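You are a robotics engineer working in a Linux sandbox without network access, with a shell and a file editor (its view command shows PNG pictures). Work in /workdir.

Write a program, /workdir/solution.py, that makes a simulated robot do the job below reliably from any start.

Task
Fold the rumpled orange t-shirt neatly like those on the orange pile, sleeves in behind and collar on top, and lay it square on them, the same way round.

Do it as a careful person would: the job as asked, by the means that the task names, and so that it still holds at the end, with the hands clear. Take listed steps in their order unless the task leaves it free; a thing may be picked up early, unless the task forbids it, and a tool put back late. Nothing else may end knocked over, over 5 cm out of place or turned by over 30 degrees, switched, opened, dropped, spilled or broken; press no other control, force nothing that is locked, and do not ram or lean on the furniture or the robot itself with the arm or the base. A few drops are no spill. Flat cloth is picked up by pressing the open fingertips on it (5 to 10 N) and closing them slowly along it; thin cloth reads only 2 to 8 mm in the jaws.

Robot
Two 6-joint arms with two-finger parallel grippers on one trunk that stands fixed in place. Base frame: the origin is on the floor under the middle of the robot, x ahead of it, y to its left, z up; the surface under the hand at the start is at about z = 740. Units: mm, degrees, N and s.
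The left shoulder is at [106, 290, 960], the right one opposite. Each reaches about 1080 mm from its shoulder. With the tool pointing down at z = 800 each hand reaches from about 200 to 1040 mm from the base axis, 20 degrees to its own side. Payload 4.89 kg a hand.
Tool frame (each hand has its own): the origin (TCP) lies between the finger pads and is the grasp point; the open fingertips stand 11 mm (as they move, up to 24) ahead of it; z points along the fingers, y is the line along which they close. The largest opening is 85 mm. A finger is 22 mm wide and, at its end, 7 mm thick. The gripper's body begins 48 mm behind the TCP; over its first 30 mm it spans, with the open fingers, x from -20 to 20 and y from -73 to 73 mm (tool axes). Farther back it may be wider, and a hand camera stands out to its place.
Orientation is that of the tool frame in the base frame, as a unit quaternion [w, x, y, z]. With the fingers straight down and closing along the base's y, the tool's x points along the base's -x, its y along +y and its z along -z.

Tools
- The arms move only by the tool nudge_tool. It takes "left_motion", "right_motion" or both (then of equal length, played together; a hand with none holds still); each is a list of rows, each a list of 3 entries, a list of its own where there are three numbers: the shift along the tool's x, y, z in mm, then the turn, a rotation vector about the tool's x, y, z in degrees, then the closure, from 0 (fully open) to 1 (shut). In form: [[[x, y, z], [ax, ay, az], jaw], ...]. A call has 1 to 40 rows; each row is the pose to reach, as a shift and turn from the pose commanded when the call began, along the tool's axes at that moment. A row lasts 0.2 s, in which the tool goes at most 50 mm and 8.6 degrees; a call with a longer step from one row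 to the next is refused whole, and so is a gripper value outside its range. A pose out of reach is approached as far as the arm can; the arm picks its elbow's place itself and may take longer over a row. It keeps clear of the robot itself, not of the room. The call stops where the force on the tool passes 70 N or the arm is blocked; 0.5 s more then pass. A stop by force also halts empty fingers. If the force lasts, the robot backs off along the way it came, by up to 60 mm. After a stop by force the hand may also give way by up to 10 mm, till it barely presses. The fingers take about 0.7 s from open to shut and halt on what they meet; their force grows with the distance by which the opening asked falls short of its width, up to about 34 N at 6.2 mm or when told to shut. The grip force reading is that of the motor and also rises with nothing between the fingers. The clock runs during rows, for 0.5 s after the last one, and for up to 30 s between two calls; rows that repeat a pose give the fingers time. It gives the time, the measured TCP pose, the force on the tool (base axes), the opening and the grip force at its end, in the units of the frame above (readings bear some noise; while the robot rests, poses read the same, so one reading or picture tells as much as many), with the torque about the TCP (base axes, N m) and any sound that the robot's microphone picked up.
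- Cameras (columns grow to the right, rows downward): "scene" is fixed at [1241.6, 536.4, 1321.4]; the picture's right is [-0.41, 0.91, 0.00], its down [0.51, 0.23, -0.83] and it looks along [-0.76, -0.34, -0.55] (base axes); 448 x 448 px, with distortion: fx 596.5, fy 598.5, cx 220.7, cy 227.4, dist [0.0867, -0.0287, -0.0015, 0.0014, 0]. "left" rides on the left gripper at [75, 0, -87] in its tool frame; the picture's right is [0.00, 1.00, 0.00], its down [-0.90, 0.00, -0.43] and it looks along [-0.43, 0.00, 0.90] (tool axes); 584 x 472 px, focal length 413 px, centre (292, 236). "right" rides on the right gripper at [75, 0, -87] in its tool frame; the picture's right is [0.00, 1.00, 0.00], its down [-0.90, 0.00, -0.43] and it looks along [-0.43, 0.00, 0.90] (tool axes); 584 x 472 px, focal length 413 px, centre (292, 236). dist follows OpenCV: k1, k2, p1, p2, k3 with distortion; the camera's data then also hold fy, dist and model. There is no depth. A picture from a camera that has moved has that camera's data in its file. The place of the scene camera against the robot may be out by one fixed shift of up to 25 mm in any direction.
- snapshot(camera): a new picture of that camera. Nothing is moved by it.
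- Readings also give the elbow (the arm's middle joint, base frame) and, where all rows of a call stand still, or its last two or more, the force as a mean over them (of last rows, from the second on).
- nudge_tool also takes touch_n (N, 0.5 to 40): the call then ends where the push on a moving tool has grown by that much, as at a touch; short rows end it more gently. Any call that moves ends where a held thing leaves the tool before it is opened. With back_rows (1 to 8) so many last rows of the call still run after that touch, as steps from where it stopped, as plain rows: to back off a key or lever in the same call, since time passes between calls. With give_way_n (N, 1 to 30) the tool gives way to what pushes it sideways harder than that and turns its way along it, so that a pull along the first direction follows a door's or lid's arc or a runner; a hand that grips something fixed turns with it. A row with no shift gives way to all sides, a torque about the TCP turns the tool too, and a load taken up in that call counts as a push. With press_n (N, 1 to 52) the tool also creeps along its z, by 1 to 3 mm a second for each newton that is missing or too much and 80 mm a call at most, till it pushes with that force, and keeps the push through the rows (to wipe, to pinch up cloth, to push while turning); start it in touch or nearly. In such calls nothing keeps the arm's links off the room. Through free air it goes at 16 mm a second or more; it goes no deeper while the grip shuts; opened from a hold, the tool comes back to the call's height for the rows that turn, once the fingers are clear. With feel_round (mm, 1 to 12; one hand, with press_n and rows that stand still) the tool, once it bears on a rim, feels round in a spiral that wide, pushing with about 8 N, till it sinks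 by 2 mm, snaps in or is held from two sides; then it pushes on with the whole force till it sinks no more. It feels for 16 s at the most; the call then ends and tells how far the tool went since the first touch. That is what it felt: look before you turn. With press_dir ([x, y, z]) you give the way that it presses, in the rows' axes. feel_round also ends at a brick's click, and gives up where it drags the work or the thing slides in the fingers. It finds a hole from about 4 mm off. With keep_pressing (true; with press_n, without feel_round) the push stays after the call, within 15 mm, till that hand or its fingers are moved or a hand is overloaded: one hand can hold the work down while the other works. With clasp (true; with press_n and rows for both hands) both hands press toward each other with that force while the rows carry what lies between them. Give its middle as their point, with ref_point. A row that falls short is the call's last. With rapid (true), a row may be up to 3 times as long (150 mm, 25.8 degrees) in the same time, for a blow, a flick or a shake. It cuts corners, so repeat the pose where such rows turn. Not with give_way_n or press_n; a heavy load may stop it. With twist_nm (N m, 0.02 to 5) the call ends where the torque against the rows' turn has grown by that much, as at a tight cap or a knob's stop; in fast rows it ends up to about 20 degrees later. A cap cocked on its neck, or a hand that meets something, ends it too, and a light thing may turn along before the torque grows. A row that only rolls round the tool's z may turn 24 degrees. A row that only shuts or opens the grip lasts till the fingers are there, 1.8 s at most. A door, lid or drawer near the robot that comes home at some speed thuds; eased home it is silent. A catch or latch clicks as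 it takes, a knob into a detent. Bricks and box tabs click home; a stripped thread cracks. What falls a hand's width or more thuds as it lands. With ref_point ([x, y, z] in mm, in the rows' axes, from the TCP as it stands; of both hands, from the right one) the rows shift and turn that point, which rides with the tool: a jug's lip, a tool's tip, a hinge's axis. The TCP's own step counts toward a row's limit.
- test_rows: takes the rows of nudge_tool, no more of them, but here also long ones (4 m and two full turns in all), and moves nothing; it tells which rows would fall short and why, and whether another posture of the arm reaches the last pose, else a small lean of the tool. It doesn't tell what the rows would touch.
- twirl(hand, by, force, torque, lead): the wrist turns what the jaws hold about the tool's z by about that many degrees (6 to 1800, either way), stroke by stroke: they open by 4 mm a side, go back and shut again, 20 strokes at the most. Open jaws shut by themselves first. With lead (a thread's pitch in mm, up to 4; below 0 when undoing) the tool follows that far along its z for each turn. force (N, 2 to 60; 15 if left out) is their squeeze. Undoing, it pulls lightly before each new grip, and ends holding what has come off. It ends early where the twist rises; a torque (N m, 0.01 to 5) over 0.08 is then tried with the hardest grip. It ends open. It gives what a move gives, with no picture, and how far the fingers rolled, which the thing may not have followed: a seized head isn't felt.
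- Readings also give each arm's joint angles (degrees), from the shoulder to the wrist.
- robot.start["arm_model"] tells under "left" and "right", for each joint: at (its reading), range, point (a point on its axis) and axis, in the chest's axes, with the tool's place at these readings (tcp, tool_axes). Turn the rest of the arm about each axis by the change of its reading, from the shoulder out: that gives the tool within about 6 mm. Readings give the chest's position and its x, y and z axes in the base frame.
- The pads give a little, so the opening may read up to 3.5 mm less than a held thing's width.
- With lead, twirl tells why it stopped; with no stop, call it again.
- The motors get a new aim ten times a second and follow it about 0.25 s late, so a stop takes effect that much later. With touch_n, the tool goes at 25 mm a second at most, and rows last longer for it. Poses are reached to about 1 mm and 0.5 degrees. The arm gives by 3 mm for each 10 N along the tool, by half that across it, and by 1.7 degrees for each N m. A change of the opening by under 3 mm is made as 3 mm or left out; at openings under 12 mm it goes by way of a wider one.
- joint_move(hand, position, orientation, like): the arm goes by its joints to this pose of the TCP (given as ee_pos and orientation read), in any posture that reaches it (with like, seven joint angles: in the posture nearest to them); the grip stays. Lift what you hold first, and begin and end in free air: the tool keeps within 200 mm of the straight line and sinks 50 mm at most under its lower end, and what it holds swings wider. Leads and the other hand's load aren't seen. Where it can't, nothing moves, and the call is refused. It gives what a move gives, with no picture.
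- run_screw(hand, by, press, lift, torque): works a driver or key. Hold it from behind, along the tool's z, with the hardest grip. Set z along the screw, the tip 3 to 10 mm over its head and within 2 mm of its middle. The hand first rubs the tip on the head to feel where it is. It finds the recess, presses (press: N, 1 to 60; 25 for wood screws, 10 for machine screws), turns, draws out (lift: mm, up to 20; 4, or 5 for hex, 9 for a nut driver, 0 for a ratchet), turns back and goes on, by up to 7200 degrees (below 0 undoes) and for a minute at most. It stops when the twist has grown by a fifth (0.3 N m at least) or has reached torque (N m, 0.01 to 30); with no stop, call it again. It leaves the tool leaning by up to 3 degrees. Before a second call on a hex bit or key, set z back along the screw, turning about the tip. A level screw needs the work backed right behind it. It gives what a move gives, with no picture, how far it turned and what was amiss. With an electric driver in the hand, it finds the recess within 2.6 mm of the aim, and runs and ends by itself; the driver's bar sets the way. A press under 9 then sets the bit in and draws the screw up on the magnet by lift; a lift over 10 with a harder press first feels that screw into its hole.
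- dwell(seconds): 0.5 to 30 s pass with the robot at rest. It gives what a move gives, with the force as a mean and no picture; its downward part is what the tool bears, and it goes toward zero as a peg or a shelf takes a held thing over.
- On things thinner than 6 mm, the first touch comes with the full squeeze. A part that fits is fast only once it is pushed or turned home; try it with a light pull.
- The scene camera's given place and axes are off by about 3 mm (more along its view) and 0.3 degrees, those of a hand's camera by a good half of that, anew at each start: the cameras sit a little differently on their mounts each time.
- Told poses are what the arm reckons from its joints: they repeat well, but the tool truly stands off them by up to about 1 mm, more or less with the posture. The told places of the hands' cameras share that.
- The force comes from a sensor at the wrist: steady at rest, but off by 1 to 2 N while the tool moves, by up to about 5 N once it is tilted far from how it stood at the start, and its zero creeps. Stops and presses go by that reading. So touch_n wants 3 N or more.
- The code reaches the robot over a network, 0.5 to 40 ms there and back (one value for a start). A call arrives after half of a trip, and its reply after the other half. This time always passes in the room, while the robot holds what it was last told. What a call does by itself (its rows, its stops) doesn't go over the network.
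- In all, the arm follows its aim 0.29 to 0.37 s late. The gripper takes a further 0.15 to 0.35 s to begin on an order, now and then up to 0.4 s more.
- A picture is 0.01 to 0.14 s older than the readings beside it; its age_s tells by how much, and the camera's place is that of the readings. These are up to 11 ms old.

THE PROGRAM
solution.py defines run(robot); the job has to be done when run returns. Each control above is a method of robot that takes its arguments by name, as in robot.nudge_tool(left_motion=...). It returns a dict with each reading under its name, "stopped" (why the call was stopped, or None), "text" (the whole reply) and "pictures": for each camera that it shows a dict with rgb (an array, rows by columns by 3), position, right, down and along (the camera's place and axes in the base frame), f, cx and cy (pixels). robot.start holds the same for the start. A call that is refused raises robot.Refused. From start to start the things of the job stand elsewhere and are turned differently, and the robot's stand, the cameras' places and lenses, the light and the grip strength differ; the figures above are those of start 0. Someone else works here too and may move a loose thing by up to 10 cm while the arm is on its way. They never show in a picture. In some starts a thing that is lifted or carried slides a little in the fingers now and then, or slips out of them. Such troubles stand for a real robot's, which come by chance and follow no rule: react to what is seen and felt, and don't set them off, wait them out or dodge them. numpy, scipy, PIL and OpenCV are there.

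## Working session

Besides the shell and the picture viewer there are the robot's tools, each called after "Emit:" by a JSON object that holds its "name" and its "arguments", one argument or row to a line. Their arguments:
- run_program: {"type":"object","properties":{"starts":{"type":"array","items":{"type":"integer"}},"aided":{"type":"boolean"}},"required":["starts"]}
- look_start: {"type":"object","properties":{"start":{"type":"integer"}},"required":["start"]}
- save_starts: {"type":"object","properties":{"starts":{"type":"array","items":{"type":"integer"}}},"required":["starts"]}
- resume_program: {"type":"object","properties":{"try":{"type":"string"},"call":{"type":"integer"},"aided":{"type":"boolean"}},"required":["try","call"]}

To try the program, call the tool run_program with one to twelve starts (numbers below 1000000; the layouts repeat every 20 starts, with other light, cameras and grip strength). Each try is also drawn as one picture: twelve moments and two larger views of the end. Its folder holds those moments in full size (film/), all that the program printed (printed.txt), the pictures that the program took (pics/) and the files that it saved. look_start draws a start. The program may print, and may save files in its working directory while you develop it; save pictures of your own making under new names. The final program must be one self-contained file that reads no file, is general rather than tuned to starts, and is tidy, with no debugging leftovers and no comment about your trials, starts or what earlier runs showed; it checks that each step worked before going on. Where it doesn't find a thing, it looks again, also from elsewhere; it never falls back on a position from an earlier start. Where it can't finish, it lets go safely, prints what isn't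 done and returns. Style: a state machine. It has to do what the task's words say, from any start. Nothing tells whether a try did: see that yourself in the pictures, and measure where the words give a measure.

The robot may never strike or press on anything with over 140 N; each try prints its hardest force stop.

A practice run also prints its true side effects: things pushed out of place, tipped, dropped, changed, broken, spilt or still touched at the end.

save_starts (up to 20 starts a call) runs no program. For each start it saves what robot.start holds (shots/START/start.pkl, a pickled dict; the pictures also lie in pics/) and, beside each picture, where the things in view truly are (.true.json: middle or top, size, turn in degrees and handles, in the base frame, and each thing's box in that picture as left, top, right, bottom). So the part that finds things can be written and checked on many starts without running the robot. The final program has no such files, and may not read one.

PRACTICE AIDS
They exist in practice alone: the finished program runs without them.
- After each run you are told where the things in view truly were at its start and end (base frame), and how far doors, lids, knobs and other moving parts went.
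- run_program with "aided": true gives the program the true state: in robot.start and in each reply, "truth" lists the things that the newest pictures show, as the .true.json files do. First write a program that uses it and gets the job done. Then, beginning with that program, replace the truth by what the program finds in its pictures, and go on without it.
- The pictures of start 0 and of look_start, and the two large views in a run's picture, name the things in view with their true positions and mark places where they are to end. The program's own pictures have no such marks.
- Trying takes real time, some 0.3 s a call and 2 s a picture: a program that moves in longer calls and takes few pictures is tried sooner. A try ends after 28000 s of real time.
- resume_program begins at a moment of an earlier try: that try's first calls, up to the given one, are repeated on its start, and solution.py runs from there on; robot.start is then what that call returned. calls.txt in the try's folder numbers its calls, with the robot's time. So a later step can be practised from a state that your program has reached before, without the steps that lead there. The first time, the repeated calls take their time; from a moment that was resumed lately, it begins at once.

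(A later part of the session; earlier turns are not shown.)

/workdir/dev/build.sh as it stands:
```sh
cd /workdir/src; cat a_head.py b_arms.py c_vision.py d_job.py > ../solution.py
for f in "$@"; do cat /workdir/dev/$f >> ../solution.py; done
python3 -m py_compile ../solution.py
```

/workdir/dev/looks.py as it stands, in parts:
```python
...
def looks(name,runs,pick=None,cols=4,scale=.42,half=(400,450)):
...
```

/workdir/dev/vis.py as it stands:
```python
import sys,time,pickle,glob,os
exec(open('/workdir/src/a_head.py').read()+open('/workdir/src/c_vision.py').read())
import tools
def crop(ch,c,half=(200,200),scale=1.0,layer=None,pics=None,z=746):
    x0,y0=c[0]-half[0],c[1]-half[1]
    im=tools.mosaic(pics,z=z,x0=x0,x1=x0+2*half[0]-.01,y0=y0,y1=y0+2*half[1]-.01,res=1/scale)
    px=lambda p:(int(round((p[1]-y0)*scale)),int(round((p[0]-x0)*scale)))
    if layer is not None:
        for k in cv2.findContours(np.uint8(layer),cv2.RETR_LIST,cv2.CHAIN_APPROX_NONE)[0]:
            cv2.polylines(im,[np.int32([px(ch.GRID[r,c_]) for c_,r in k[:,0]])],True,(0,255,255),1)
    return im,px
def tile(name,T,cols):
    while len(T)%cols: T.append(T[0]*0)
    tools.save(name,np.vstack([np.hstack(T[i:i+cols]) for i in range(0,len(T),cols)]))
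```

```bash
cd /workdir; cat src/c_vision.py; cat dev/hook.py; cat dev/r.sh dev/r2.py dev/all.sh
```

```text
# ---------------------------------------------------------------------------------------------- vision

def outline(*lines, step=10):
    """Points along polylines that have the cloth on their right, with the outward normal at each."""
    points, normals = [], []
    for line in lines:
        for a, b in zip(np.array(line[:-1], float), np.array(line[1:], float)):
            n = max(1, round(np.linalg.norm(b - a) / step))
            points += [a + (b - a) * (i + 0.5) / n for i in range(n)]
            normals += [toward(bearing(b - a) + 90)] * n
    return np.array(points), np.array(normals)


def both_sides(line):
    return line, [(u, -v) for u, v in reversed(line)]


# The shirt's own coordinates: u runs from the hem to the collar, v to the left of the middle line, face up.
HALF_WIDTH = 237
FOLD_U = 330
PRINT_U = 505
SHOULDER = [(622, 190), (660, 96), (680, 74), (664, 36), (660, 0)]
SPREAD = outline([(10, HALF_WIDTH), (400, HALF_WIDTH), (392, 295), (525, 345), (612, 200), (650, 110)])
FLAT = outline(*both_sides([(0, 0), (0, HALF_WIDTH), (380, HALF_WIDTH)]), *both_sides(SHOULDER))
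HALVED = outline(*both_sides([(FOLD_U - 10, 0), (FOLD_U - 10, 200)]), *both_sides(SHOULDER), step=7)
# A folded shirt, about its middle.
PILE_HALF = np.array([186.0, 143.0])
PILE_SIDE = [(-183, 0), (-181, 122), (-170, 135), (133, 141), (145, 126), (152, 88), (169, 72), (156, 35), (155, 0)]
PILE = outline(*both_sides(PILE_SIDE))
CORNERS = np.array([(-1, -1), (-1, 1), (1, 1), (1, -1)])

FINGER = np.array([(0, 0.8), (0.17, 0.59), (0.27, 0.59), (0.29, 0.76), (0.21, 1), (0, 1)])


def project(picture, xy, z):
    d = np.concatenate([xy, np.full(xy.shape[:-1] + (1,), z)], -1).astype("f4") - np.float32(picture["position"])
    depth = np.maximum(d @ np.float32(picture["along"]), 1)
    return [np.float32(picture[centre] + picture["f"] * (d @ np.float32(picture[axis])) / depth)
            for centre, axis in (("cx", "right"), ("cy", "down"))]


def unhidden(picture, pile=None):
    """Mask of the pixels that show neither the fingers nor the pile."""
    rows, columns = picture["rgb"].shape[:2]
    mask = np.zeros((rows, columns), "u1")
    mask[2:-2, 2:-2] = 1
    for shape in (FINGER, [1, 0] + FINGER * [-1, 1]):
        cv2.fillPoly(mask, [np.int32(shape * [columns, rows])], 0)
    if pile is not None:
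        corners = pile(CORNERS * (PILE_HALF + [12, 14]) + [4, -3])
        box = np.vstack([np.column_stack(project(picture, corners, z)) for z in (TABLE_Z, PILE_Z)])
        cv2.fillConvexPoly(mask, cv2.convexHull(np.int32(box.clip(-20000, 20000))), 0)
    return mask


class Chart:
    """The table from straight above at height z, pieced together from the most upright view of each spot."""

    CELL = 2.0
    ORIGIN = np.array([240.0, -1400.0])
    GRID = ORIGIN + CELL * np.stack(np.indices((520, 1300)), -1)
    ORANGE = 0.42

    def __init__(self, pictures, z=TABLE_Z + 6, pile=None):
        shape = self.GRID.shape[:2]
        slant = np.full(shape, np.inf)
        bare = np.zeros(shape, bool)
        self.wood = np.zeros(shape, bool)
        self.redness = np.zeros(shape, "f4")
        for picture in pictures:
            u, v = project(picture, self.GRID, z)
            eye = np.asarray(picture["position"])
            lean = np.linalg.norm(self.GRID - eye[:2], axis=-1) / (eye[2] - z)
            shown = (cv2.remap(unhidden(picture, pile), u, v, cv2.INTER_NEAREST) > 0) & (lean < 1.3)
            smooth = cv2.GaussianBlur(picture["rgb"].astype("f4"), (0, 0), 0.8)
            red, green, blue = np.moveaxis(np.log(cv2.remap(smooth, u, v, cv2.INTER_LINEAR) + 4), -1, 0)
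            plain = shown & (red - green < self.ORANGE)
            woodiness = red - blue + 0.15 * green
            wood_level = np.percentile(woodiness[plain], 75) if plain.any() else 0
            bare |= plain & (green > np.log(55))
            better = shown & (lean < slant)
            slant[better] = lean[better]
            self.redness[better] = (red - green)[better]
            self.wood[better] = woodiness[better] > wood_level - 0.19
        self.seen = np.isfinite(slant)
        self.cloth = self.patches(self.redness > self.ORANGE)
        self.footprint = self.patches(self.cloth & ~bare)
        self.field = cv2.GaussianBlur(np.float32(np.where(self.cloth, 1, -1) * self.seen), (0, 0), 1)

    @classmethod
    def patches(cls, mask, least_area=2500):
        labels, _ = ndimage.label(ndimage.binary_fill_holes(ndimage.binary_opening(mask)))
        return (labels > 0) & (np.bincount(labels.ravel())[labels] * cls.CELL ** 2 > least_area)

    def sample(self, layer, points):
        cells = (np.asarray(points) - self.ORIGIN) / self.CELL
        return ndimage.map_coordinates(np.float32(layer), np.moveaxis(cells, -1, 0), order=1)

    def shirt(self, layer):
        """The largest patch of a layer, as points; empty if there is none."""
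        labels, count = ndimage.label(layer)
        return self.GRID[labels == (np.bincount(labels.ravel())[1:].argmax() + 1 if count else -1)]

    def table_edges(self, inside):
        """Near, left and right edges of the wooden top round a point on it, or as far as it was seen."""
        def run(strip, seen, start, step):
            wood = (strip & seen).sum(1) > 0.6 * np.maximum(seen.sum(1), 20)
            while 0 <= start + step < len(wood) and wood[start + step]:
                start += step
            return start

        top = self.wood | self.cloth
        row, column = np.int32((inside - self.ORIGIN) / self.CELL)
        band = slice(max(0, column - 150), column + 150)
        near = run(top[:, band], self.seen[:, band], row, -1)
        band = slice(near + 20, near + 220)
        left, right = (run(top[band].T, self.seen[band].T, column, step) for step in (1, -1))
        return self.ORIGIN[[0, 1, 1]] + self.CELL * np.array([near, left, right])

    def to_edge(self, points, directions, reach):
        """How far along each direction the cloth's edge lies; NaN where none is seen within reach."""
        steps = np.arange(-reach, reach + 1.0)
        field = self.sample(self.field, points[:, None] + steps[:, None] * directions[:, None])
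        edge = (field[:, 4:-5] > 0) & (field[:, 5:-4] <= 0) & (field[:, 9:] < -0.5)
        offsets = steps[4:-5] + 0.5
        return np.where(edge.any(1), offsets[np.where(edge, np.abs(offsets), np.inf).argmin(1)], np.nan)

    def search(self, shape, mirrors=(1,), keep=4):
        """The few poses at which an outline runs best between cloth and table."""
        cell = 8.0
        field = cv2.resize(self.field, None, fx=self.CELL / cell, fy=self.CELL / cell, interpolation=cv2.INTER_AREA)
        origin = self.ORIGIN + (cell - self.CELL) / 2
        points, normals = shape
        middle = (points.min(0) + points.max(0)) / 2
        size = int(np.linalg.norm(points - middle, axis=1).max() / cell) + 6
        found = []
        for mirror in mirrors:
            for heading in range(-180, 180, 5):
                turn = Frame.at((0, 0), heading, mirror)
                kernel = np.zeros((2 * size + 1, 2 * size + 1), "f4")
                for out in (-26, -12, 12, 26):
                    cells = np.rint(turn(points - middle + out * normals) / cell).astype(int) + size
                    np.add.at(kernel, tuple(cells.T), -np.sign(out))
                score = cv2.filter2D(field, -1, kernel, borderType=cv2.BORDER_CONSTANT)
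                best = np.array(np.unravel_index(score.argmax(), score.shape))
                found.append((score.max(), turn.shifted(origin + cell * best - turn(middle))))
        chosen = []
        for _, frame in sorted(found, key=lambda f: -f[0]):
            if all(frame.mirror != c.mirror or abs(wrap(frame.heading - c.heading)) > 25 for c in chosen):
                chosen.append(frame)
        return chosen[:keep]

    def refine(self, shape, frame, stiffness):
        """Bends a pose onto the cloth's edges. Returns it with the share of the outline that then fits."""
        points, normals = shape
        middle = points.mean(0)
        for reach in (50, 40, 30, 22, 16, 16, 16):
            out = unit(normals @ frame.axes)
            offset = self.to_edge(frame(points), out, reach + 5)
            weight = np.nan_to_num(1 / np.sqrt(1 + (4 * offset / reach) ** 2))
            (u, v), (nu, nv) = (points - middle).T, normals.T
            rows = np.column_stack([nu, nv, u * nv - v * nu, u * nu, v * nv, u * nv + v * nu]) * weight[:, None]
            metric = frame.axes @ frame.axes.T
            strain = np.array([metric[0, 0] - 1, metric[1, 1] - 1, metric[0, 1]]) / 2
            damping = np.diag([0.1, 0.1, 10, stiffness, stiffness, stiffness])
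            wanted = np.r_[np.nan_to_num(offset) * weight, 0, 0, 0, -stiffness * strain]
            du, dv, turn, su, sv, shear = np.linalg.lstsq(np.vstack([rows, damping]), wanted, rcond=None)[0]
            axes = np.array([[1 + su, shear + turn], [shear - turn, 1 + sv]]) @ frame.axes
            frame = Frame(frame(middle + [du, dv]) - middle @ axes, axes)
        offset = self.to_edge(frame(points), unit(normals @ frame.axes), 20)
        return frame, float(np.nan_to_num(1 / (1 + (offset / 9) ** 4)).mean())

    def fit(self, shape, stiffness, mirrors=(1,)):
        fits = [self.refine(shape, frame, stiffness) for frame in self.search(shape, mirrors)]
        return max(fits, key=lambda fit: fit[1])

    def lettering(self, frame, expected, within):
        """The chest print near an expected spot: how much of it shows (mm²), and its middle in the frame's coordinates."""
        half = np.array([30, 100])
        spots = expected + np.stack(np.mgrid[[slice(-r, r + 1, self.CELL) for r in half + within]], -1)
        inside = self.sample(ndimage.binary_erosion(self.cloth, iterations=4), frame(spots)) > 0.9
        redness = self.sample(self.redness, frame(spots))
        ink = inside & (redness < (np.median(redness[inside]) if inside.any() else 0) - 0.14)
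        density = cv2.blur(np.float32(ink), (81, 21), borderType=cv2.BORDER_CONSTANT)
        peak = spots[np.unravel_index(density.argmax(), density.shape)]
        letters = spots[ink & (np.abs(spots - peak) < half).all(-1)]
        if not len(letters):
            return 0, expected
        return len(letters) * self.CELL ** 2, np.array([letters[:, 0].mean(), np.percentile(letters[:, 1], [2, 98]).mean()])

    def tips(self):
        """Spots just inside what sticks out of the shirt's footprint, with their inward directions.

        Narrow tips on the robot's side come first: they are the likeliest to be a free corner within reach.
        """
        body = self.shirt(self.footprint)
        if not len(body):
            return []
        found = []
        for tip in cv2.convexHull(np.float32(body))[:, 0]:
            inward = unit(body.mean(0) - tip)
            depth, distance = (body - tip) @ inward, np.linalg.norm(body - tip, axis=1)
            end = (distance < 32) & (depth < depth[distance < 32].min() + 20)
            if self.sample(self.seen, tip + 16 * toward(np.arange(0, 360, 30))).min() > 0.5:
                found.append(((distance < 50).sum() - 120 * inward[0], body[end].mean(0), inward))
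        chosen = []
        for _, spot, inward in sorted(found, key=lambda f: f[0]):
            if all(np.linalg.norm(spot - other) > 60 for other, _ in chosen):
                chosen.append((spot, inward))
        return chosen

    def far_end(self, start):
        """The spot just inside the shirt's end that lies farthest from `start`; None if that end isn't in view."""
        body = self.shirt(self.cloth)
        if not len(body):
            return None
        tip = body[np.linalg.norm(body - start, axis=1).argmax()]
        if self.sample(self.seen, [tip + 12 * unit(tip - start)])[0] < 0.5:
            return None
        return body[np.linalg.norm(body - tip, axis=1) < 32].mean(0)

    def corner(self, near, outward):
        """The spot just inside the corner of the cloth that points `outward` near a place; None if no cloth is there."""
        body = self.GRID[self.cloth]
        body = body[np.linalg.norm(body - near, axis=1) < 110]
        if not len(body):
            return None
        tip = body[(body @ outward).argmax()]
        return body[np.linalg.norm(body - tip, axis=1) < 32].mean(0)


# ---- development hook
import time as _time, pickle as _pickle
_log = open("log.txt", "w"); _t0 = _time.time(); _count = dict(calls=0, holds=0, saved=0)
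def _say(*a): print(*a, file=_log, flush=True)
def _truth(arms):
    return [t for t in arms.readings.get("truth", []) if "neck" in t]
class _Spy:
    def __init__(s, robot): s.robot = robot; s.start = robot.start; s.Refused = robot.Refused; s.last = dict(robot.start)
    def nudge_tool(s, **k):
        r = s.robot.nudge_tool(**k); _count["calls"] += 1; s.last.update(r)
        for key in r:
            if "out of reach" in key or "short" in key: _say("   !", key, r[key])
        if r["stopped"]: _say("   stopped", r["stopped"])
        return r
    def snapshot(s, **k):
        r = s.robot.snapshot(**k); _count["calls"] += 1; s.last.update(r); return r
def _line(arms, tag):
    r = arms.readings
    _say(f"#{_count['calls']} [{r['clock']:.0f}s {_time.time() - _t0:.0f}r] {tag}", *[f"{h[0]}:{arms.state[h][:6].round().astype(int).tolist()} w{r[h + '_width']}" for h in HANDS])
def _wrap_state(name):
    f = getattr(Job, name)
    def g(self):
        if name in ("unfold", "flatten", "halve", "stack", "fetch"):
            _count["holds"] += 1
            if _count["holds"] > MOST_HOLDS or name in STOP_AT: _say("dev stop at", name); raise SystemExit
        try: nxt = f(self)
        except Trouble as e: _line(self.arms, f"{name} TROUBLE {e}"); raise
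        _line(self.arms, f"{name} -> {nxt and nxt.__name__}")
        if name in ("judge", "inspect"):
            truth = self.arms.robot.last.get("truth", []); _count["saved"] += 1
            _pickle.dump((self.pictures, truth, (self.bench.pile.origin, self.bench.pile.axes)), open(f"look{_count['saved']}_{name}.pkl", "wb"))
            _say("   pile", self.bench.pile.origin.round(), round(self.bench.pile.heading, 1), [(t["centre"][:2], t["yaw"] + 90) for t in truth if "yaw" in t])
            if name == "judge" and nxt.__name__ != "unfold": _say("   frame", self.shirt.origin.round(), round(self.shirt.heading), np.linalg.norm(self.shirt.axes, axis=1).round(2), self.side)
            for t in truth:
                if "neck" in t:
                    F = self.bench.pile if name == "inspect" else self.shirt
                    _say("   truth", *[F.local(np.array(t[k])[..., :2]).round().astype(int).tolist() for k in ("centre", "own_corners", "neck", "corners")], t["lies_open"], t["top_z"])
        return nxt
    g.__name__ = name; setattr(Job, name, g)
for _n in ("survey", "look", "judge", "inspect", "unfold", "flatten", "halve", "stack", "make_room", "put_pile_back", "fetch", "recover"): _wrap_state(_n)
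def _wrap_arm(cls, name):
    f = getattr(cls, name)
    def g(self, *a, **k):
        r = f(self, *a, **k); _line(getattr(self, "arms", self), f"  {name} {round(self.length) if cls is Bar else ''}"); return r
    setattr(cls, name, g)
for _c, _n in ((Arms, "pinch"), (Arms, "release"), (Bar, "lift"), (Bar, "pull_taut"), (Job, "drag_pile"), (Job, "push_pile")): _wrap_arm(_c, _n)
_refine, _fit, _lettering = Chart.refine, Chart.fit, Chart.lettering
def _fit_(self, shape, *a):
    f, q = _fit(self, shape, *a); _say("     fit", {id(PILE): "pile", id(FLAT): "flat", id(HALVED): "halved", id(SPREAD): "spread"}[id(shape)], round(q, 2)); return f, q
def _lettering_(self, *a):
    r = _lettering(self, *a); _say("     print", r[0], r[1].round()); return r
Chart.fit, Chart.lettering = _fit_, _lettering_
_find = Job.find_pile
def _find_(self, *a):
    r = _find(self, *a); _say("     find_pile", r, self.bench.pile.origin.round(), round(self.bench.pile.heading, 1)); return r
Job.find_pile = _find_
MOST_HOLDS, STOP_AT = 6, ("fetch",)
def run(robot):
    job = Job(_Spy(robot))
    try: job.run()
    except SystemExit: job.put_pile_back() if not job.arms.holding else None
    print("sim", job.arms.readings["clock"], "real", round(_time.time() - _t0))
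cd /workdir/dev; echo "$2" > par.py; bash build.sh hook.py $1 par.py

def _tr(arms, F, tag):
    for t in arms.robot.last.get("truth", []):
        if "neck" in t:
            f = lambda P: np.column_stack([F.local(np.array(P, float).reshape(-1, 3)[:, :2]), np.array(P, float).reshape(-1, 3)[:, 2] - 740]).round().astype(int).tolist()
            print(tag, "hand", f(arms.state["left"][:3]), "own", f(t["own_corners"]), "neck", f(t["neck"]))
def run(robot):
    job = Job(_Spy(robot)); arms = job.arms; arms.holding = {"left"}; arms.state["left"][6] = 0
    F = Frame.at((502, 42), 90); _tr(arms, F, "hang")
    for path, speed in PATHS:
        arms.go({"left": [to(F((o, 0)), TABLE_Z + h) for o, h in path]}, speed, 1200); _tr(arms, F, "went")
        if path[-1][1] < 200:
            arms.photograph({"right": F((VIEW, 60))}); _tr(arms, F, "seen")
VIEW = 60
cd /workdir/dev
(python3 world.py 1 0 1 2 3 4 5 6 7 8 9 > /tmp/w0.txt 2>&1 &  python3 world.py 1 10 11 12 13 14 15 16 17 18 19 > /tmp/w1.txt 2>&1; wait); cat /tmp/w0.txt /tmp/w1.txt | sed -e 's/array//g' -e 's/ cpu [0-9.]*//' -e 's/ #[0-9]*//' -e 's/t0l0//g' -e 's/  */ /g'
```

```bash
cd /workdir/dev; cat fin.py; cat looks.py; ls ../runs | tail -20; python3 fin.py f 030_start63 030_start64 030_start65 030_start67 030_start70
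```

```text
exec(open('/workdir/dev/vis.py').read())
def final(name,runs,cols=3):
    T=[]
    for r in runs:
        fs=sorted(glob.glob(f'/workdir/runs/{r}/look*_inspect.pkl'),key=lambda f:int(f.split('look')[-1].split('_')[0]))
        if not fs: continue
        pics,tr,pile=pickle.load(open(fs[-1],'rb')); F=Frame(*pile)
        H,b,col=tools.sweep(pics,F.origin,F.heading,half=(230,190))
        im=cv2.applyColorMap(np.clip((H+8-740)/(840-740)*255,0,255).astype('u1'),cv2.COLORMAP_TURBO)[:,:,::-1].copy(); im[b<.15]=0
        S,Tt=np.meshgrid(np.arange(-230,230,1.),np.arange(-190,190,1.),indexing='ij'); G=F(np.dstack([S,Tt])); best=np.full(S.shape,1e9); top=np.zeros(S.shape+(3,),'u1')
        for p in pics:
            u,v=tools.project(p,np.dstack([G,np.full(S.shape,795.)])); u=u.astype('f4');v=v.astype('f4'); ok=cv2.remap(1-tools.FING,u,v,cv2.INTER_NEAREST)>0
            d=np.linalg.norm(G-p['position'][:2],axis=-1); m=ok&(d<best); best[m]=d[m]; top[m]=cv2.remap(p['rgb'],u,v,cv2.INTER_LINEAR)[m]
        im=cv2.resize(im,(380,460)); f=lambda s,t:(int(t+190),int(s+230))
        for i in (top,im): cv2.rectangle(i,f(-186,-143),f(186,143),(255,255,255),1)
        for s in range(-160,170,64):
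            for t in range(-120,130,60): cv2.putText(im,str(int(H[(s+230)//2,(t+190)//2]+8-779)),(f(s,t)[0]-8,f(s,t)[1]+4),0,0.4,(0,0,0),1)
        for t in tr:
            if 'neck' in t:
                for i,q in enumerate(t['own_corners']+[t['neck']]): cv2.putText(top,str(i),tuple(np.add(f(*F.local(q[:2])),(-4,4)).tolist()),0,.45,(0,255,255),1)
                cv2.putText(top,f"top {t['top_z']-779:.0f}",(300,14),0,.45,(255,255,0))
        cv2.putText(top,r,(3,14),0,.45,(255,255,0)); T.append(np.hstack([top,im]) if len(runs)<=4 else np.vstack([top,im[::2,::2].repeat(2,1)]))
    tile(name,T,min(len(T),2 if len(runs)<=4 else cols))
if __name__=='__main__': final(sys.argv[1],sys.argv[2:],6 if len(sys.argv)>8 else 3)
exec(open('/workdir/dev/vis.py').read())
def looks(name,runs,pick=None,cols=4,scale=.42,half=(400,450)):
    T=[]
    for r in runs:
        fs=sorted(glob.glob(f'/workdir/runs/{r}/look*_*.pkl'),key=lambda f:int(f.split('look')[-1].split('_')[0]))
        for f in (pick(fs) if pick else fs):
            pics,tr,pile=pickle.load(open(f,'rb')); sh=[t for t in tr if 'neck' in t]
            c=np.array(sh[0]['centre'][:2]) if sh else pile[0]
            ins='inspect' in f
            im,px=crop(None,pile[0] if ins else c,(half[0]*.7,half[1]*.7) if ins else half,scale/.7 if ins else scale,None,pics,z=795 if ins else 746)
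            if ins: cv2.polylines(im,[np.int32([px(p) for p in Frame(*pile)(CORNERS*PILE_HALF)])],True,(255,255,255),1)
            for t in sh:
                for i,q in enumerate(t['own_corners']+[t['neck']]): cv2.putText(im,str(i),tuple(np.add(px(q),(-4,4)).tolist()),0,.45,(0,255,255),1)
            cv2.putText(im,r[4:]+' '+os.path.basename(f)[:-4],(3,14),0,.45,(255,255,0)); T.append(cv2.resize(im,(int(2*half[1]*scale),int(2*half[0]*scale))))
    tile(name,T,cols)
if __name__=='__main__': looks(sys.argv[1],sys.argv[2:],lambda fs:fs[1:])
019_start66
019_start69
019_start77
020_start77
021_start77
022_start77
023_start77
024_start77
025_start77
025a
026_start66
027_start66
028_start66
029_start66
030_start63
030_start64
030_start65
030_start67
030_start70
030_start75
```

View /workdir/pics/f.png

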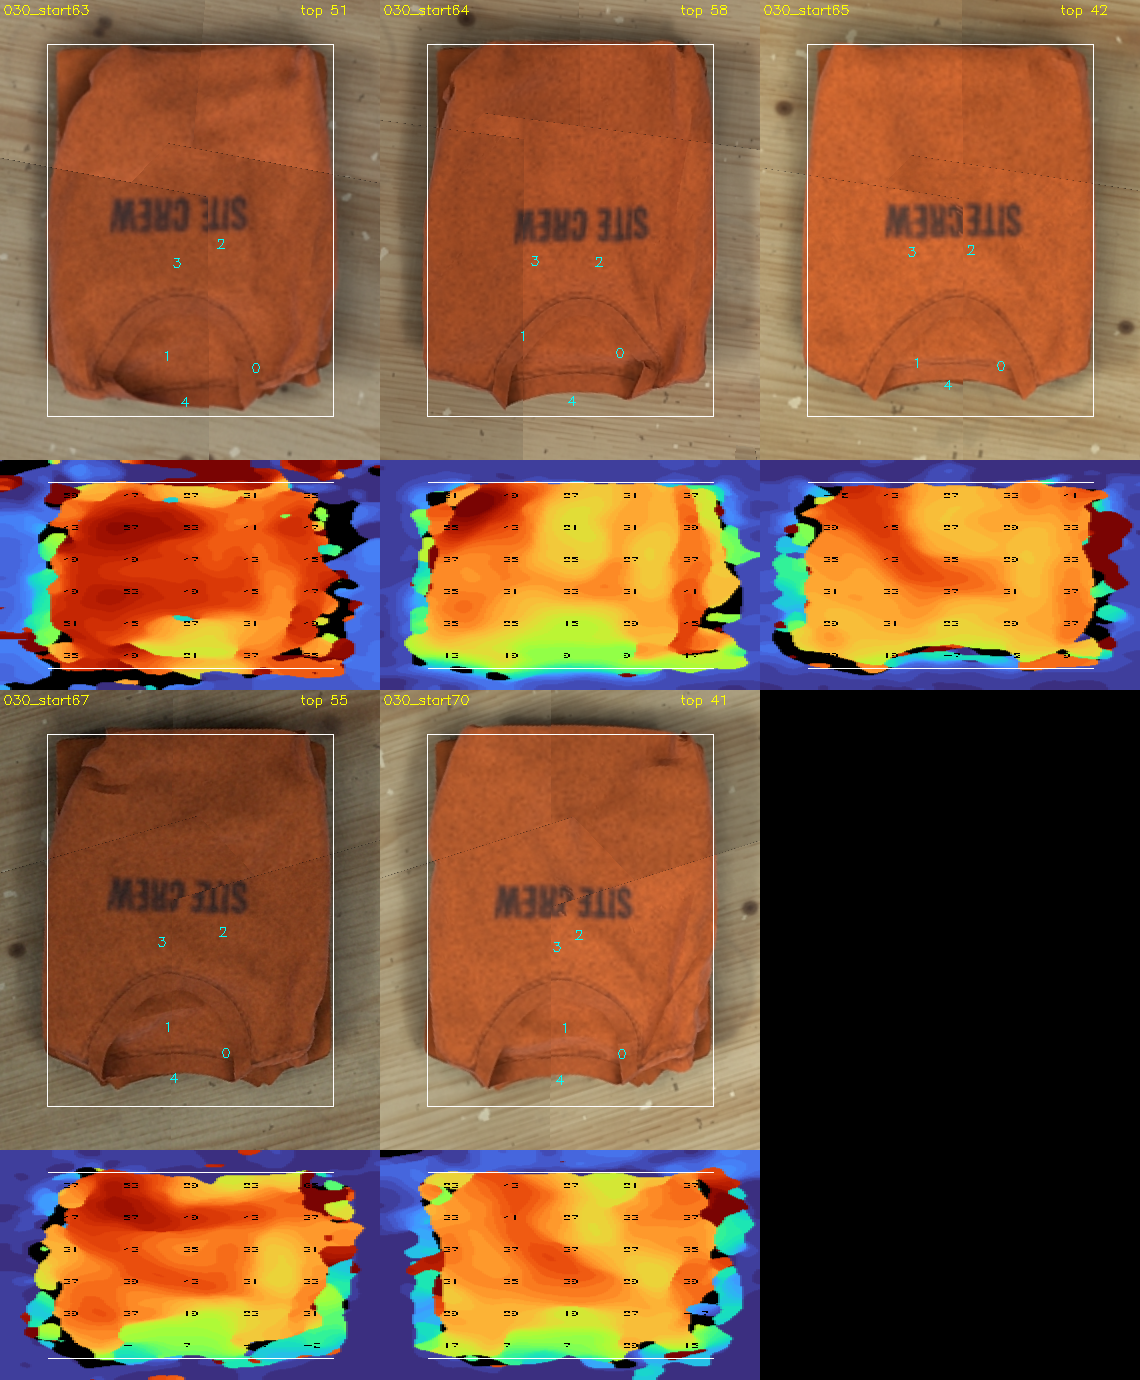

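```bash
cd /workdir; ls runs/030_start63 runs/030_start63/pics | head -40; cat runs/030_start63/log.txt; cat dev/vis.py
```

```text
runs/030_start63:
calls.txt
film
film.png
log.txt
look1_judge.pkl
look2_judge.pkl
look3_judge.pkl
look4_judge.pkl
look5_judge.pkl
look6_inspect.pkl
pics
printed.txt
solution.py

runs/030_start63/pics:
000_left.json
000_left.png
000_right.json
000_right.png
000_scene.json
000_scene.png
002_left.json
002_left.png
003_right.json
003_right.png
005_left.json
005_left.png
006_right.json
006_right.png
009_left.json
009_left.png
010_right.json
010_right.png
012_left.json
012_left.png
013_right.json
013_right.png
023_right.json
023_right.png
     fit pile 0.85
#12 [7s 23r] survey -> make_room l:[400, 470, 1260, 0, 0, 0] w85.2 r:[400, -690, 1260, 0, 0, 0] w85.2
#12 [7s 30r] make_room -> judge l:[400, 470, 1260, 0, 0, 0] w85.2 r:[400, -690, 1260, 0, 0, 0] w85.2
     fit halved 0.25
     fit flat 0.14
     fit spread 0.32
#12 [7s 35r] judge -> unfold l:[400, 470, 1260, 0, 0, 0] w85.2 r:[400, -690, 1260, 0, 0, 0] w85.2
   pile [ 572. -393.] 8.6 []
   truth [508, 212] [[367, 233], [505, 230], [436, 122], [427, 279]] [646, 226] [[506, 333], [364, 231], [506, 99], [646, 233]] 0.13 881.0
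#15 [24s 97r]   pinch  l:[504, -97, 743, -1, 0, 0] w4.0 r:[420, -547, 1100, 0, 0, 0] w85.2
#22 [40s 280r]   pinch  l:[502, 762, 860, -1, 0, 0] w3.2 r:[545, 47, 744, 0, 0, 0] w4.0
#23 [43s 318r]   lift 716 l:[859, 525, 1246, -10, 0, 0] w3.2 r:[797, -189, 1246, -8, 0, 0] w3.6
#24 [44s 327r]   pull_taut 730 l:[861, 537, 1246, -10, 0, 0] w3.2 r:[796, -201, 1246, -8, 0, 0] w3.6
#26 [49s 381r]   release  l:[402, 572, 822, -10, 0, 0] w40.0 r:[338, -156, 822, -8, 0, 0] w40.4
#26 [49s 381r] unfold -> look l:[402, 572, 822, -10, 0, 0] w40.0 r:[338, -156, 822, -8, 0, 0] w40.4
     find_pile True [ 570. -387.] 10.5
#34 [55s 393r] look -> judge l:[420, 450, 1100, 0, 0, 0] w85.2 r:[434, -414, 1260, 0, 0, 0] w85.2
     fit halved 0.52
     fit flat 0.45
     fit spread 0.93
     print 2200.0 [499. -14.]
#34 [55s 395r] judge -> flatten l:[420, 450, 1100, 0, 0, 0] w85.2 r:[434, -414, 1260, 0, 0, 0] w85.2
   pile [ 570. -387.] 10.5 []
   frame [242. 448.] -46 [1. 1.] 1
   truth [399, 34] [[4, 201], [458, 191], [506, -359], [537, 331]] [660, -24] [[4, 201], [486, -373], [680, -102], [523, 351]] 0.67 772.0
#37 [65s 458r]   pinch  l:[412, 569, 741, 134, 0, 0] w4.8 r:[805, 193, 744, 13, 0, 0] w3.2
#38 [68s 503r]   lift 551 l:[357, 564, 1380, 88, 0, 0] w4.8 r:[357, 13, 1380, -33, 0, 0] w2.8
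#40 [74s 557r]   release  l:[837, 564, 822, 88, 0, 0] w39.6 r:[837, 13, 822, -33, 0, 0] w40.0
#40 [74s 557r] flatten -> look l:[837, 564, 822, 88, 0, 0] w39.6 r:[837, 13, 822, -33, 0, 0] w40.0
     find_pile True [ 569. -388.] 10.5
#48 [80s 568r] look -> judge l:[420, 450, 1100, 0, 0, 0] w85.2 r:[432, -413, 1260, 0, 0, 0] w85.2
     fit halved 0.5
     fit flat 0.88
     print 2392.0 [497.   6.]
#48 [80s 569r] judge -> halve l:[420, 450, 1100, 0, 0, 0] w85.2 r:[432, -413, 1260, 0, 0, 0] w85.2
   pile [ 569. -388.] 10.5 []
   frame [626. 585.] -95 [0.98 0.98] 1
   truth [355, 12] [[-17, 222], [0, -217], [513, -160], [548, 213]] [659, 10] [[0, -219], [628, -192], [576, 290], [-17, 222]] 0.86 768.0
#51 [90s 627r]   pinch  l:[796, 244, 742, -5, 0, 0] w2.4 r:[387, 279, 742, -5, 0, 0] w4.0
#52 [94s 704r]   lift 415 l:[925, -9, 1170, 25, 10, 0] w2.0 r:[549, -185, 1170, 25, 0, 0] w4.0
#54 [99s 787r]   release  l:[730, 408, 824, 25, 0, 0] w40.0 r:[354, 232, 824, 25, 0, 0] w40.0
#54 [99s 787r] halve -> look l:[730, 408, 824, 25, 0, 0] w40.0 r:[354, 232, 824, 25, 0, 0] w40.0
     find_pile True [ 570. -388.] 10.5
#62 [106s 798r] look -> judge l:[420, 450, 1100, 0, 0, 0] w85.2 r:[432, -413, 1260, 0, 0, 0] w85.2
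     fit halved 0.88
     print 1712.0 [492.   3.]
#62 [106s 799r] judge -> stack l:[420, 450, 1100, 0, 0, 0] w85.2 r:[432, -413, 1260, 0, 0, 0] w85.2
   pile [ 570. -388.] 10.5 []
   frame [422. 614.] -65 [1.02 1.01] 1
   truth [484, -10] [[635, 209], [615, -230], [499, -258], [549, 208]] [665, -10] [[321, 215], [330, -239], [618, -234], [635, 209]] 0.49 773.0
#65 [112s 811r]   drag_pile  l:[420, 450, 1100, 0, 0, 0] w85.2 r:[551, -270, 762, -11, 0, 0] w86.4
#65 [112s 811r] stack -> look l:[420, 450, 1100, 0, 0, 0] w85.2 r:[551, -270, 762, -11, 0, 0] w86.4
     find_pile True [ 548. -277.] 10.8
#73 [118s 824r] look -> judge l:[420, 450, 1100, 0, 0, 0] w85.2 r:[414, -315, 1260, 0, 0, 0] w85.2
     fit halved 0.88
     print 1692.0 [492.   3.]
#73 [118s 824r] judge -> stack l:[420, 450, 1100, 0, 0, 0] w85.2 r:[414, -315, 1260, 0, 0, 0] w85.2
   pile [ 548. -277.] 10.8 []
   frame [422. 614.] -65 [1.02 1.01] 1
   truth [484, -10] [[635, 209], [615, -229], [499, -257], [548, 209]] [665, -10] [[321, 215], [330, -239], [618, -234], [635, 209]] 0.49 773.0
#77 [128s 902r]   pinch  l:[691, 361, 760, -65, 0, 0] w4.8 r:[803, 114, 760, -66, 0, 0] w6.4
#78 [134s 985r]   lift 277 l:[368, -240, 1309, 11, 0, -30] w4.4 r:[640, -188, 1309, 11, 0, 10] w6.4
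#81 [142s 1118r]   release  l:[356, -179, 864, 11, 0, 0] w40.4 r:[628, -127, 864, 11, 0, 0] w40.4
#81 [142s 1118r] stack -> inspect l:[356, -179, 864, 11, 0, 0] w40.4 r:[628, -127, 864, 11, 0, 0] w40.4
     print 2116.0 [-15. -11.]
#89 [150s 1135r] inspect -> put_pile_back l:[420, 450, 1100, 0, 0, 0] w83.2 r:[585, -148, 1260, 0, 0, 0] w83.2
   pile [ 548. -277.] 10.8 []
   truth [-8, 1] [[139, 66], [127, -23], [15, 31], [34, -14]] [173, -6] [[150, 129], [-183, 117], [-170, -92], [156, -126]] 0.28 830.0
#93 [158s 1187r]   push_pile  l:[420, 450, 1100, 0, 0, 0] w83.2 r:[534, -202, 744, 101, 0, 0] w70.0
     find_pile True [ 571. -388.] 11.1
#95 [161s 1192r] put_pile_back -> None l:[420, 450, 1100, 0, 0, 0] w83.2 r:[432, -414, 1260, 0, 0, 0] w85.2
import sys,time,pickle,glob,os
exec(open('/workdir/src/a_head.py').read()+open('/workdir/src/c_vision.py').read())
import tools
def crop(ch,c,half=(200,200),scale=1.0,layer=None,pics=None,z=746):
    x0,y0=c[0]-half[0],c[1]-half[1]
    im=tools.mosaic(pics,z=z,x0=x0,x1=x0+2*half[0]-.01,y0=y0,y1=y0+2*half[1]-.01,res=1/scale)
    px=lambda p:(int(round((p[1]-y0)*scale)),int(round((p[0]-x0)*scale)))
    if layer is not None:
        for k in cv2.findContours(np.uint8(layer),cv2.RETR_LIST,cv2.CHAIN_APPROX_NONE)[0]:
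            cv2.polylines(im,[np.int32([px(ch.GRID[r,c_]) for c_,r in k[:,0]])],True,(0,255,255),1)
    return im,px
def tile(name,T,cols):
    while len(T)%cols: T.append(T[0]*0)
    tools.save(name,np.vstack([np.hstack(T[i:i+cols]) for i in range(0,len(T),cols)]))
```

```bash
cd /workdir/dev; python3 - <<'E'
exec(open('looks.py').read().split("if __name__")[0])
looks('l',['030_start63','030_start64','030_start65','030_start67','030_start70'],lambda fs:[fs[-4],fs[-3],fs[-2]] if len(fs)>4 else fs[1:4],cols=3,scale=.5,half=(330,420))
E
ls ../runs/030_start6*/look*
```

```text
../runs/030_start63/look1_judge.pkl
../runs/030_start63/look2_judge.pkl
../runs/030_start63/look3_judge.pkl
../runs/030_start63/look4_judge.pkl
../runs/030_start63/look5_judge.pkl
../runs/030_start63/look6_inspect.pkl
../runs/030_start64/look1_judge.pkl
../runs/030_start64/look2_judge.pkl
../runs/030_start64/look3_judge.pkl
../runs/030_start64/look4_judge.pkl
../runs/030_start64/look5_inspect.pkl
../runs/030_start65/look1_judge.pkl
../runs/030_start65/look2_judge.pkl
../runs/030_start65/look3_judge.pkl
../runs/030_start65/look4_judge.pkl
../runs/030_start65/look5_inspect.pkl
../runs/030_start67/look1_judge.pkl
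../runs/030_start67/look2_judge.pkl
../runs/030_start67/look3_judge.pkl
../runs/030_start67/look4_judge.pkl
../runs/030_start67/look5_judge.pkl
../runs/030_start67/look6_inspect.pkl
```

```bash
cd /workdir/dev; cat > st.py <<'E'
exec(open('/workdir/dev/looks.py').read().split("if __name__")[0])
if __name__=='__main__':
    looks(sys.argv[1],sys.argv[2:],lambda fs:fs[1:4],cols=3,scale=.52,half=(370,420))
E
python3 st.py l 030_start63 030_start64 030_start65 030_start70
```

```text
(no output)
```

View /workdir/pics/l.png

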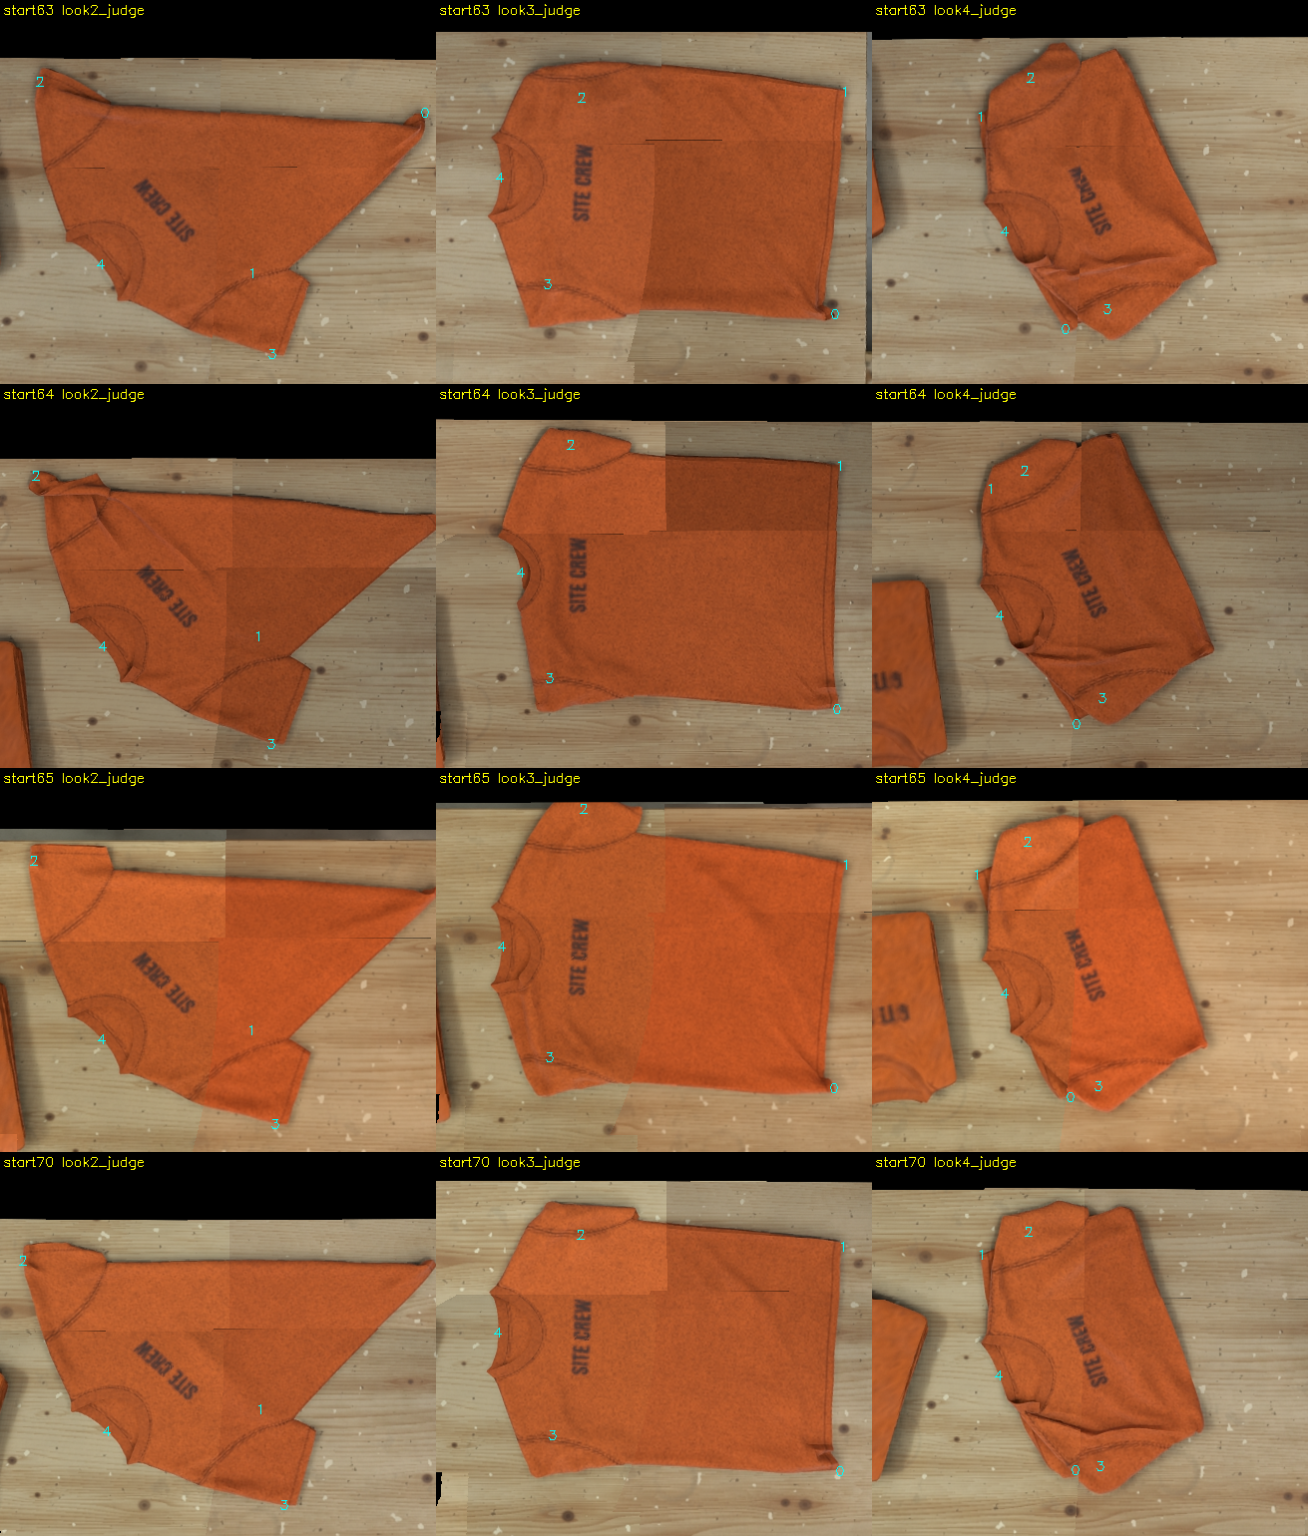

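```bash
cd /workdir/dev; cat world.py | head -120; cat r1.py
```

```text
"""offline: the real program against a kinematic mock with drawn pictures"""
import sys,time,pickle,glob,numpy as np,cv2
import mock
SRC=''.join(open('/workdir/src/'+f).read() for f in ('a_head.py','b_arms.py','c_vision.py','d_job.py'))
exec(SRC)
L={0:(722,-2,-8,410,1000,831,311,725,407),1:(827,-229,-3,310,800,665,48,544,124),2:(732,-767,-13,260,346,692,-400,550,-415),3:(567,-387,11,260,645,630,-117,490,-87),
4:(824,-276,7,260,850,605,131,476,193),5:(763,-268,9,310,800,705,142,585,221),6:(755,-335,-13,210,700,548,1,429,81),7:(700,-374,-16,310,700,751,-55,619,-2),8:(640,-387,22,260,750,683,-11,545,26),
9:(730,-335,20,410,700,760,-54,648,34),10:(701,-354,-17,210,700,549,-15,433,67),11:(842,-295,-13,360,750,736,112,593,108),12:(667,-287,19,310,800,715,129,581,177),13:(592,-372,-5,210,700,614,-75,501,12),
14:(660,-797,18,210,300,669,-439,543,-371),15:(934,-502,-8,410,500,824,-233,681,-227),16:(794,-483,-1,360,645,751,0,610,17),17:(545,-388,-3,210,700,628,-61,521,33),18:(642,-439,-15,310,600,737,-140,627,-50),19:(711,-283,18,360,750,719,-8,600,72)}
ORANGE,INK=(215,95,40),(70,55,50)
class World(mock.Mock):
    def __init__(s,k):
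        super().__init__(k); px,py,ph,s.near,s.left,cx,cy,tx,ty=L[k]
        s.pile=Frame.at((px,py),ph); f=Frame.at((cx,cy),bearing([tx-cx,ty-cy])); s.on=False
        s.shapes=[(f(110*toward(np.arange(0,360,15))),ORANGE),(f([(0,50),(150,12),(150,-12),(0,-50)]),ORANGE)]
    def snapshot(s,camera):
        s.n+=1; r=s.reply(); R=s.R[camera]
        p=dict(position=s.p[camera]+R@[75,0,-87],right=R@[0,1,0],down=R@unit([-.9,0,-.43]),along=R@unit([-.43,0,.9]),f=413.,cx=292.,cy=236.)
        im=np.full((472,584,3),110,'u1')
        def fill(P,z,c):
            P=outline([*P,P[0]],step=20)[0] if len(P)<5 and c!=INK and np.ptp(P,axis=0).max()>500 else np.array(P,float)
            u,v=project(p,P,z); cv2.fillPoly(im,[np.int32(np.c_[u,v].clip(-3000,3000)*16)],c,shift=4)
        fill(np.array([(s.near,s.left),(s.near+880,s.left),(s.near+880,s.left-1500),(s.near,s.left-1500)]),740,(200,170,120))
        for P,c in s.shapes: fill(P,746,c)
        for z in (750,775)+((795,) if s.on else ()): fill(s.pile(np.vstack(both_sides(PILE_SIDE))),z,ORANGE)
        if s.on: fill(s.pile(CORNERS*[18,75]),807,INK)
        p['rgb']=im; r['pictures']={camera:p}; return r
def play(k,verbose):
    w=World(k); job=Job(w); placed={}
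    def spy(self,laying,pile=None,f=Bench.place):
        r=f(self,laying,pile); placed[laying]=r; return r
    f0=Bench.place; Bench.place=spy
    p0=Arms.play; notes=[]
    def play_(self,rows,**o):
        if 'press_n' in o: notes.append(' '.join(f"{h[0]}{rows[h][0][:2].round().astype(int).tolist()}y{rows[h][0][3]:.0f}t{max(rows[h][0][4],posture(h,rows[h][0][:3])[1]):.0f}l{rows[h][0][5]:.0f}" for h in rows))
        p0(self,rows,**o)
    Arms.play=play_
    def lay(f,poly): w.shapes=[(f(poly),ORANGE),(f(CORNERS*[18,75]+[505,0]),INK)]
    state=job.survey
    while state:
        t=time.process_time(); name=state.__name__; state=state(); info=''
        if name=='unfold':
            F,c=placed[SPREADING]; a=bearing(F((462,77))-F((0,346)))
            f=Frame.at((0,0),F.heading-41); f=f.shifted(F((-9,346))-f((0,237)))
            lay(f,[(0,237),(400,237),(392,295),(525,345),(612,200),(660,96),(680,-74),(620,-200),(525,-250)]); info=(placed[TRAILING][0].origin,round(placed[TRAILING][1]),F.origin,round(F.heading),round(c))
        if name=='flatten':
            F,c=placed[FLATTENING[1]]; lay(F,[(0,-237),(0,237),(400,237),(525,290),*SHOULDER,*[(u,-v) for u,v in SHOULDER[::-1]],(525,-290),(400,-237)]); info=(F.origin,round(F.heading),round(c))
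        if name=='halve':
            F,c=placed[HALVING]; lay(F,[(320,-237),(320,237),(525,290),*SHOULDER,*[(u,-v) for u,v in SHOULDER[::-1]],(525,-290)]); info=(F((330,0)).round(),round(F.heading),round(c))
        if name=='stack' and state.__name__=='inspect': w.shapes=[]; w.on=True; info=(round(job.bench.cost(STACKING,w.pile.origin[None],w.pile.heading)[0]),round(Bench.crowding(STACKING,w.pile)))
        if verbose and name not in('look','judge','survey','make_room','inspect','put_pile_back') or verbose>1: print(f'  {name} {w.clock:.0f}s #{w.n} cpu {time.process_time()-t:.1f}',info,*notes)
        notes.clear()
        if w.n>400: print('LOOP'); break
    Bench.place=f0; Arms.play=p0
# the mock's pile follows the hand; the trailed shirt appears when the left hand ends its trail
d0,q0,g0=Job.drag_pile,Job.push_pile,Arms.go
def drag(self,goal): d0(self,goal); w=self.arms.robot; print('   drag',(goal.origin-w.pile.origin).round()); w.pile=Frame(goal.origin,w.pile.axes)
def push(self,goal): q0(self,goal); w=self.arms.robot; print('   push',(goal.origin-w.pile.origin).round()); w.pile=Frame(goal.origin,w.pile.axes)
def go(self,ways,*a,**k):
    g0(self,ways,*a,**k)
    if list(ways)==['left'] and len(ways['left'])==3 and self.state['left'][2]<900:
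        self.robot.shapes=[(self.xy('left')+np.array([(0,0),(80,-300),(50,-730),(-60,-680),(-80,-300)]),ORANGE)]
Job.drag_pile,Job.push_pile,Arms.go=drag,push,go
if __name__=='__main__':
    for k in map(int,sys.argv[2:]): print('layout',k); play(k,int(sys.argv[1]))

def _tr(arms, F, tag):
    for t in arms.robot.last.get("truth", []):
        if "neck" in t:
            f = lambda P: np.column_stack([F.local(np.array(P, float).reshape(-1, 3)[:, :2]), np.array(P, float).reshape(-1, 3)[:, 2] - 779]).round().astype(int).tolist()
            print(tag, [arms.width(h) for h in HANDS], "own", f(t["own_corners"]), "neck", f(t["neck"]), "cor", f(t["corners"]), "top", t["top_z"] - 779)
def run(robot):
    global _job; job = _job = Job(_Spy(robot)); arms = job.arms
    job.bench = Bench((310, 800, -1000), Frame.at((544, -370), -3.5))
    job.shirt = Frame((484, 588), Frame.at((0, 0), -69).axes * [[.97], [1]])
    goal = job.bench.pile
    L = Laying([0], ENDS, (0, 1), [(o, PILE_Z - TABLE_Z + h) for o, h in PATH], CORNERS, CORNERS * 100, {}, away=20)
    hang, *down = L.bar_poses(goal)
    job.take(HOLD, 0, OPEN, hang); print("pinched", [arms.width(h) for h in HANDS])
    bar = Bar(arms, stretch=STRETCH)
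    bar.lift(hang, upright=0.4, speed=350, push=700, settle=3); _tr(arms, goal, "hang")
    robot.snapshot(camera="scene")
    bar.move(down[:2], speed=220); _tr(arms, goal, "d1")
    bar.move(down[2:], speed=220); _tr(arms, goal, "d2")
    arms.release(away=L.away * goal.axes[1])
    job.inspect(); _tr(arms, goal, "end")
HOLD = {"left": (335, 146), "right": (612, 146)}; OPEN = 60; STRETCH = 5
ENDS = {"left": (-168, 0), "right": (114, 0)}
PATH = [(70, 540), (65, 490), (-143, 294), (-85, 262), (58, 122), (128, 14)]
PATS = []
_run0 = run
def run(robot):
    global _job
    _run0(robot)
    if PATS:
        job = _job; arms = job.arms; pile = job.bench.pile
        for s, t, yaw in PATS:
            arms.go({"right": [to(pile((s, t)), PILE_Z + 80, yaw=pile.heading + yaw, opening=60)]})
            arms.go({"right": [to(z=PILE_Z + 12)]}, speed=100, push=600, settle=2); print("pat", arms.force("right"))
            arms.go({"right": [to(z=PILE_Z + 80)]}, speed=200); _tr(arms, pile, "pat")
        job.inspect(); _tr(arms, pile, "end")
```

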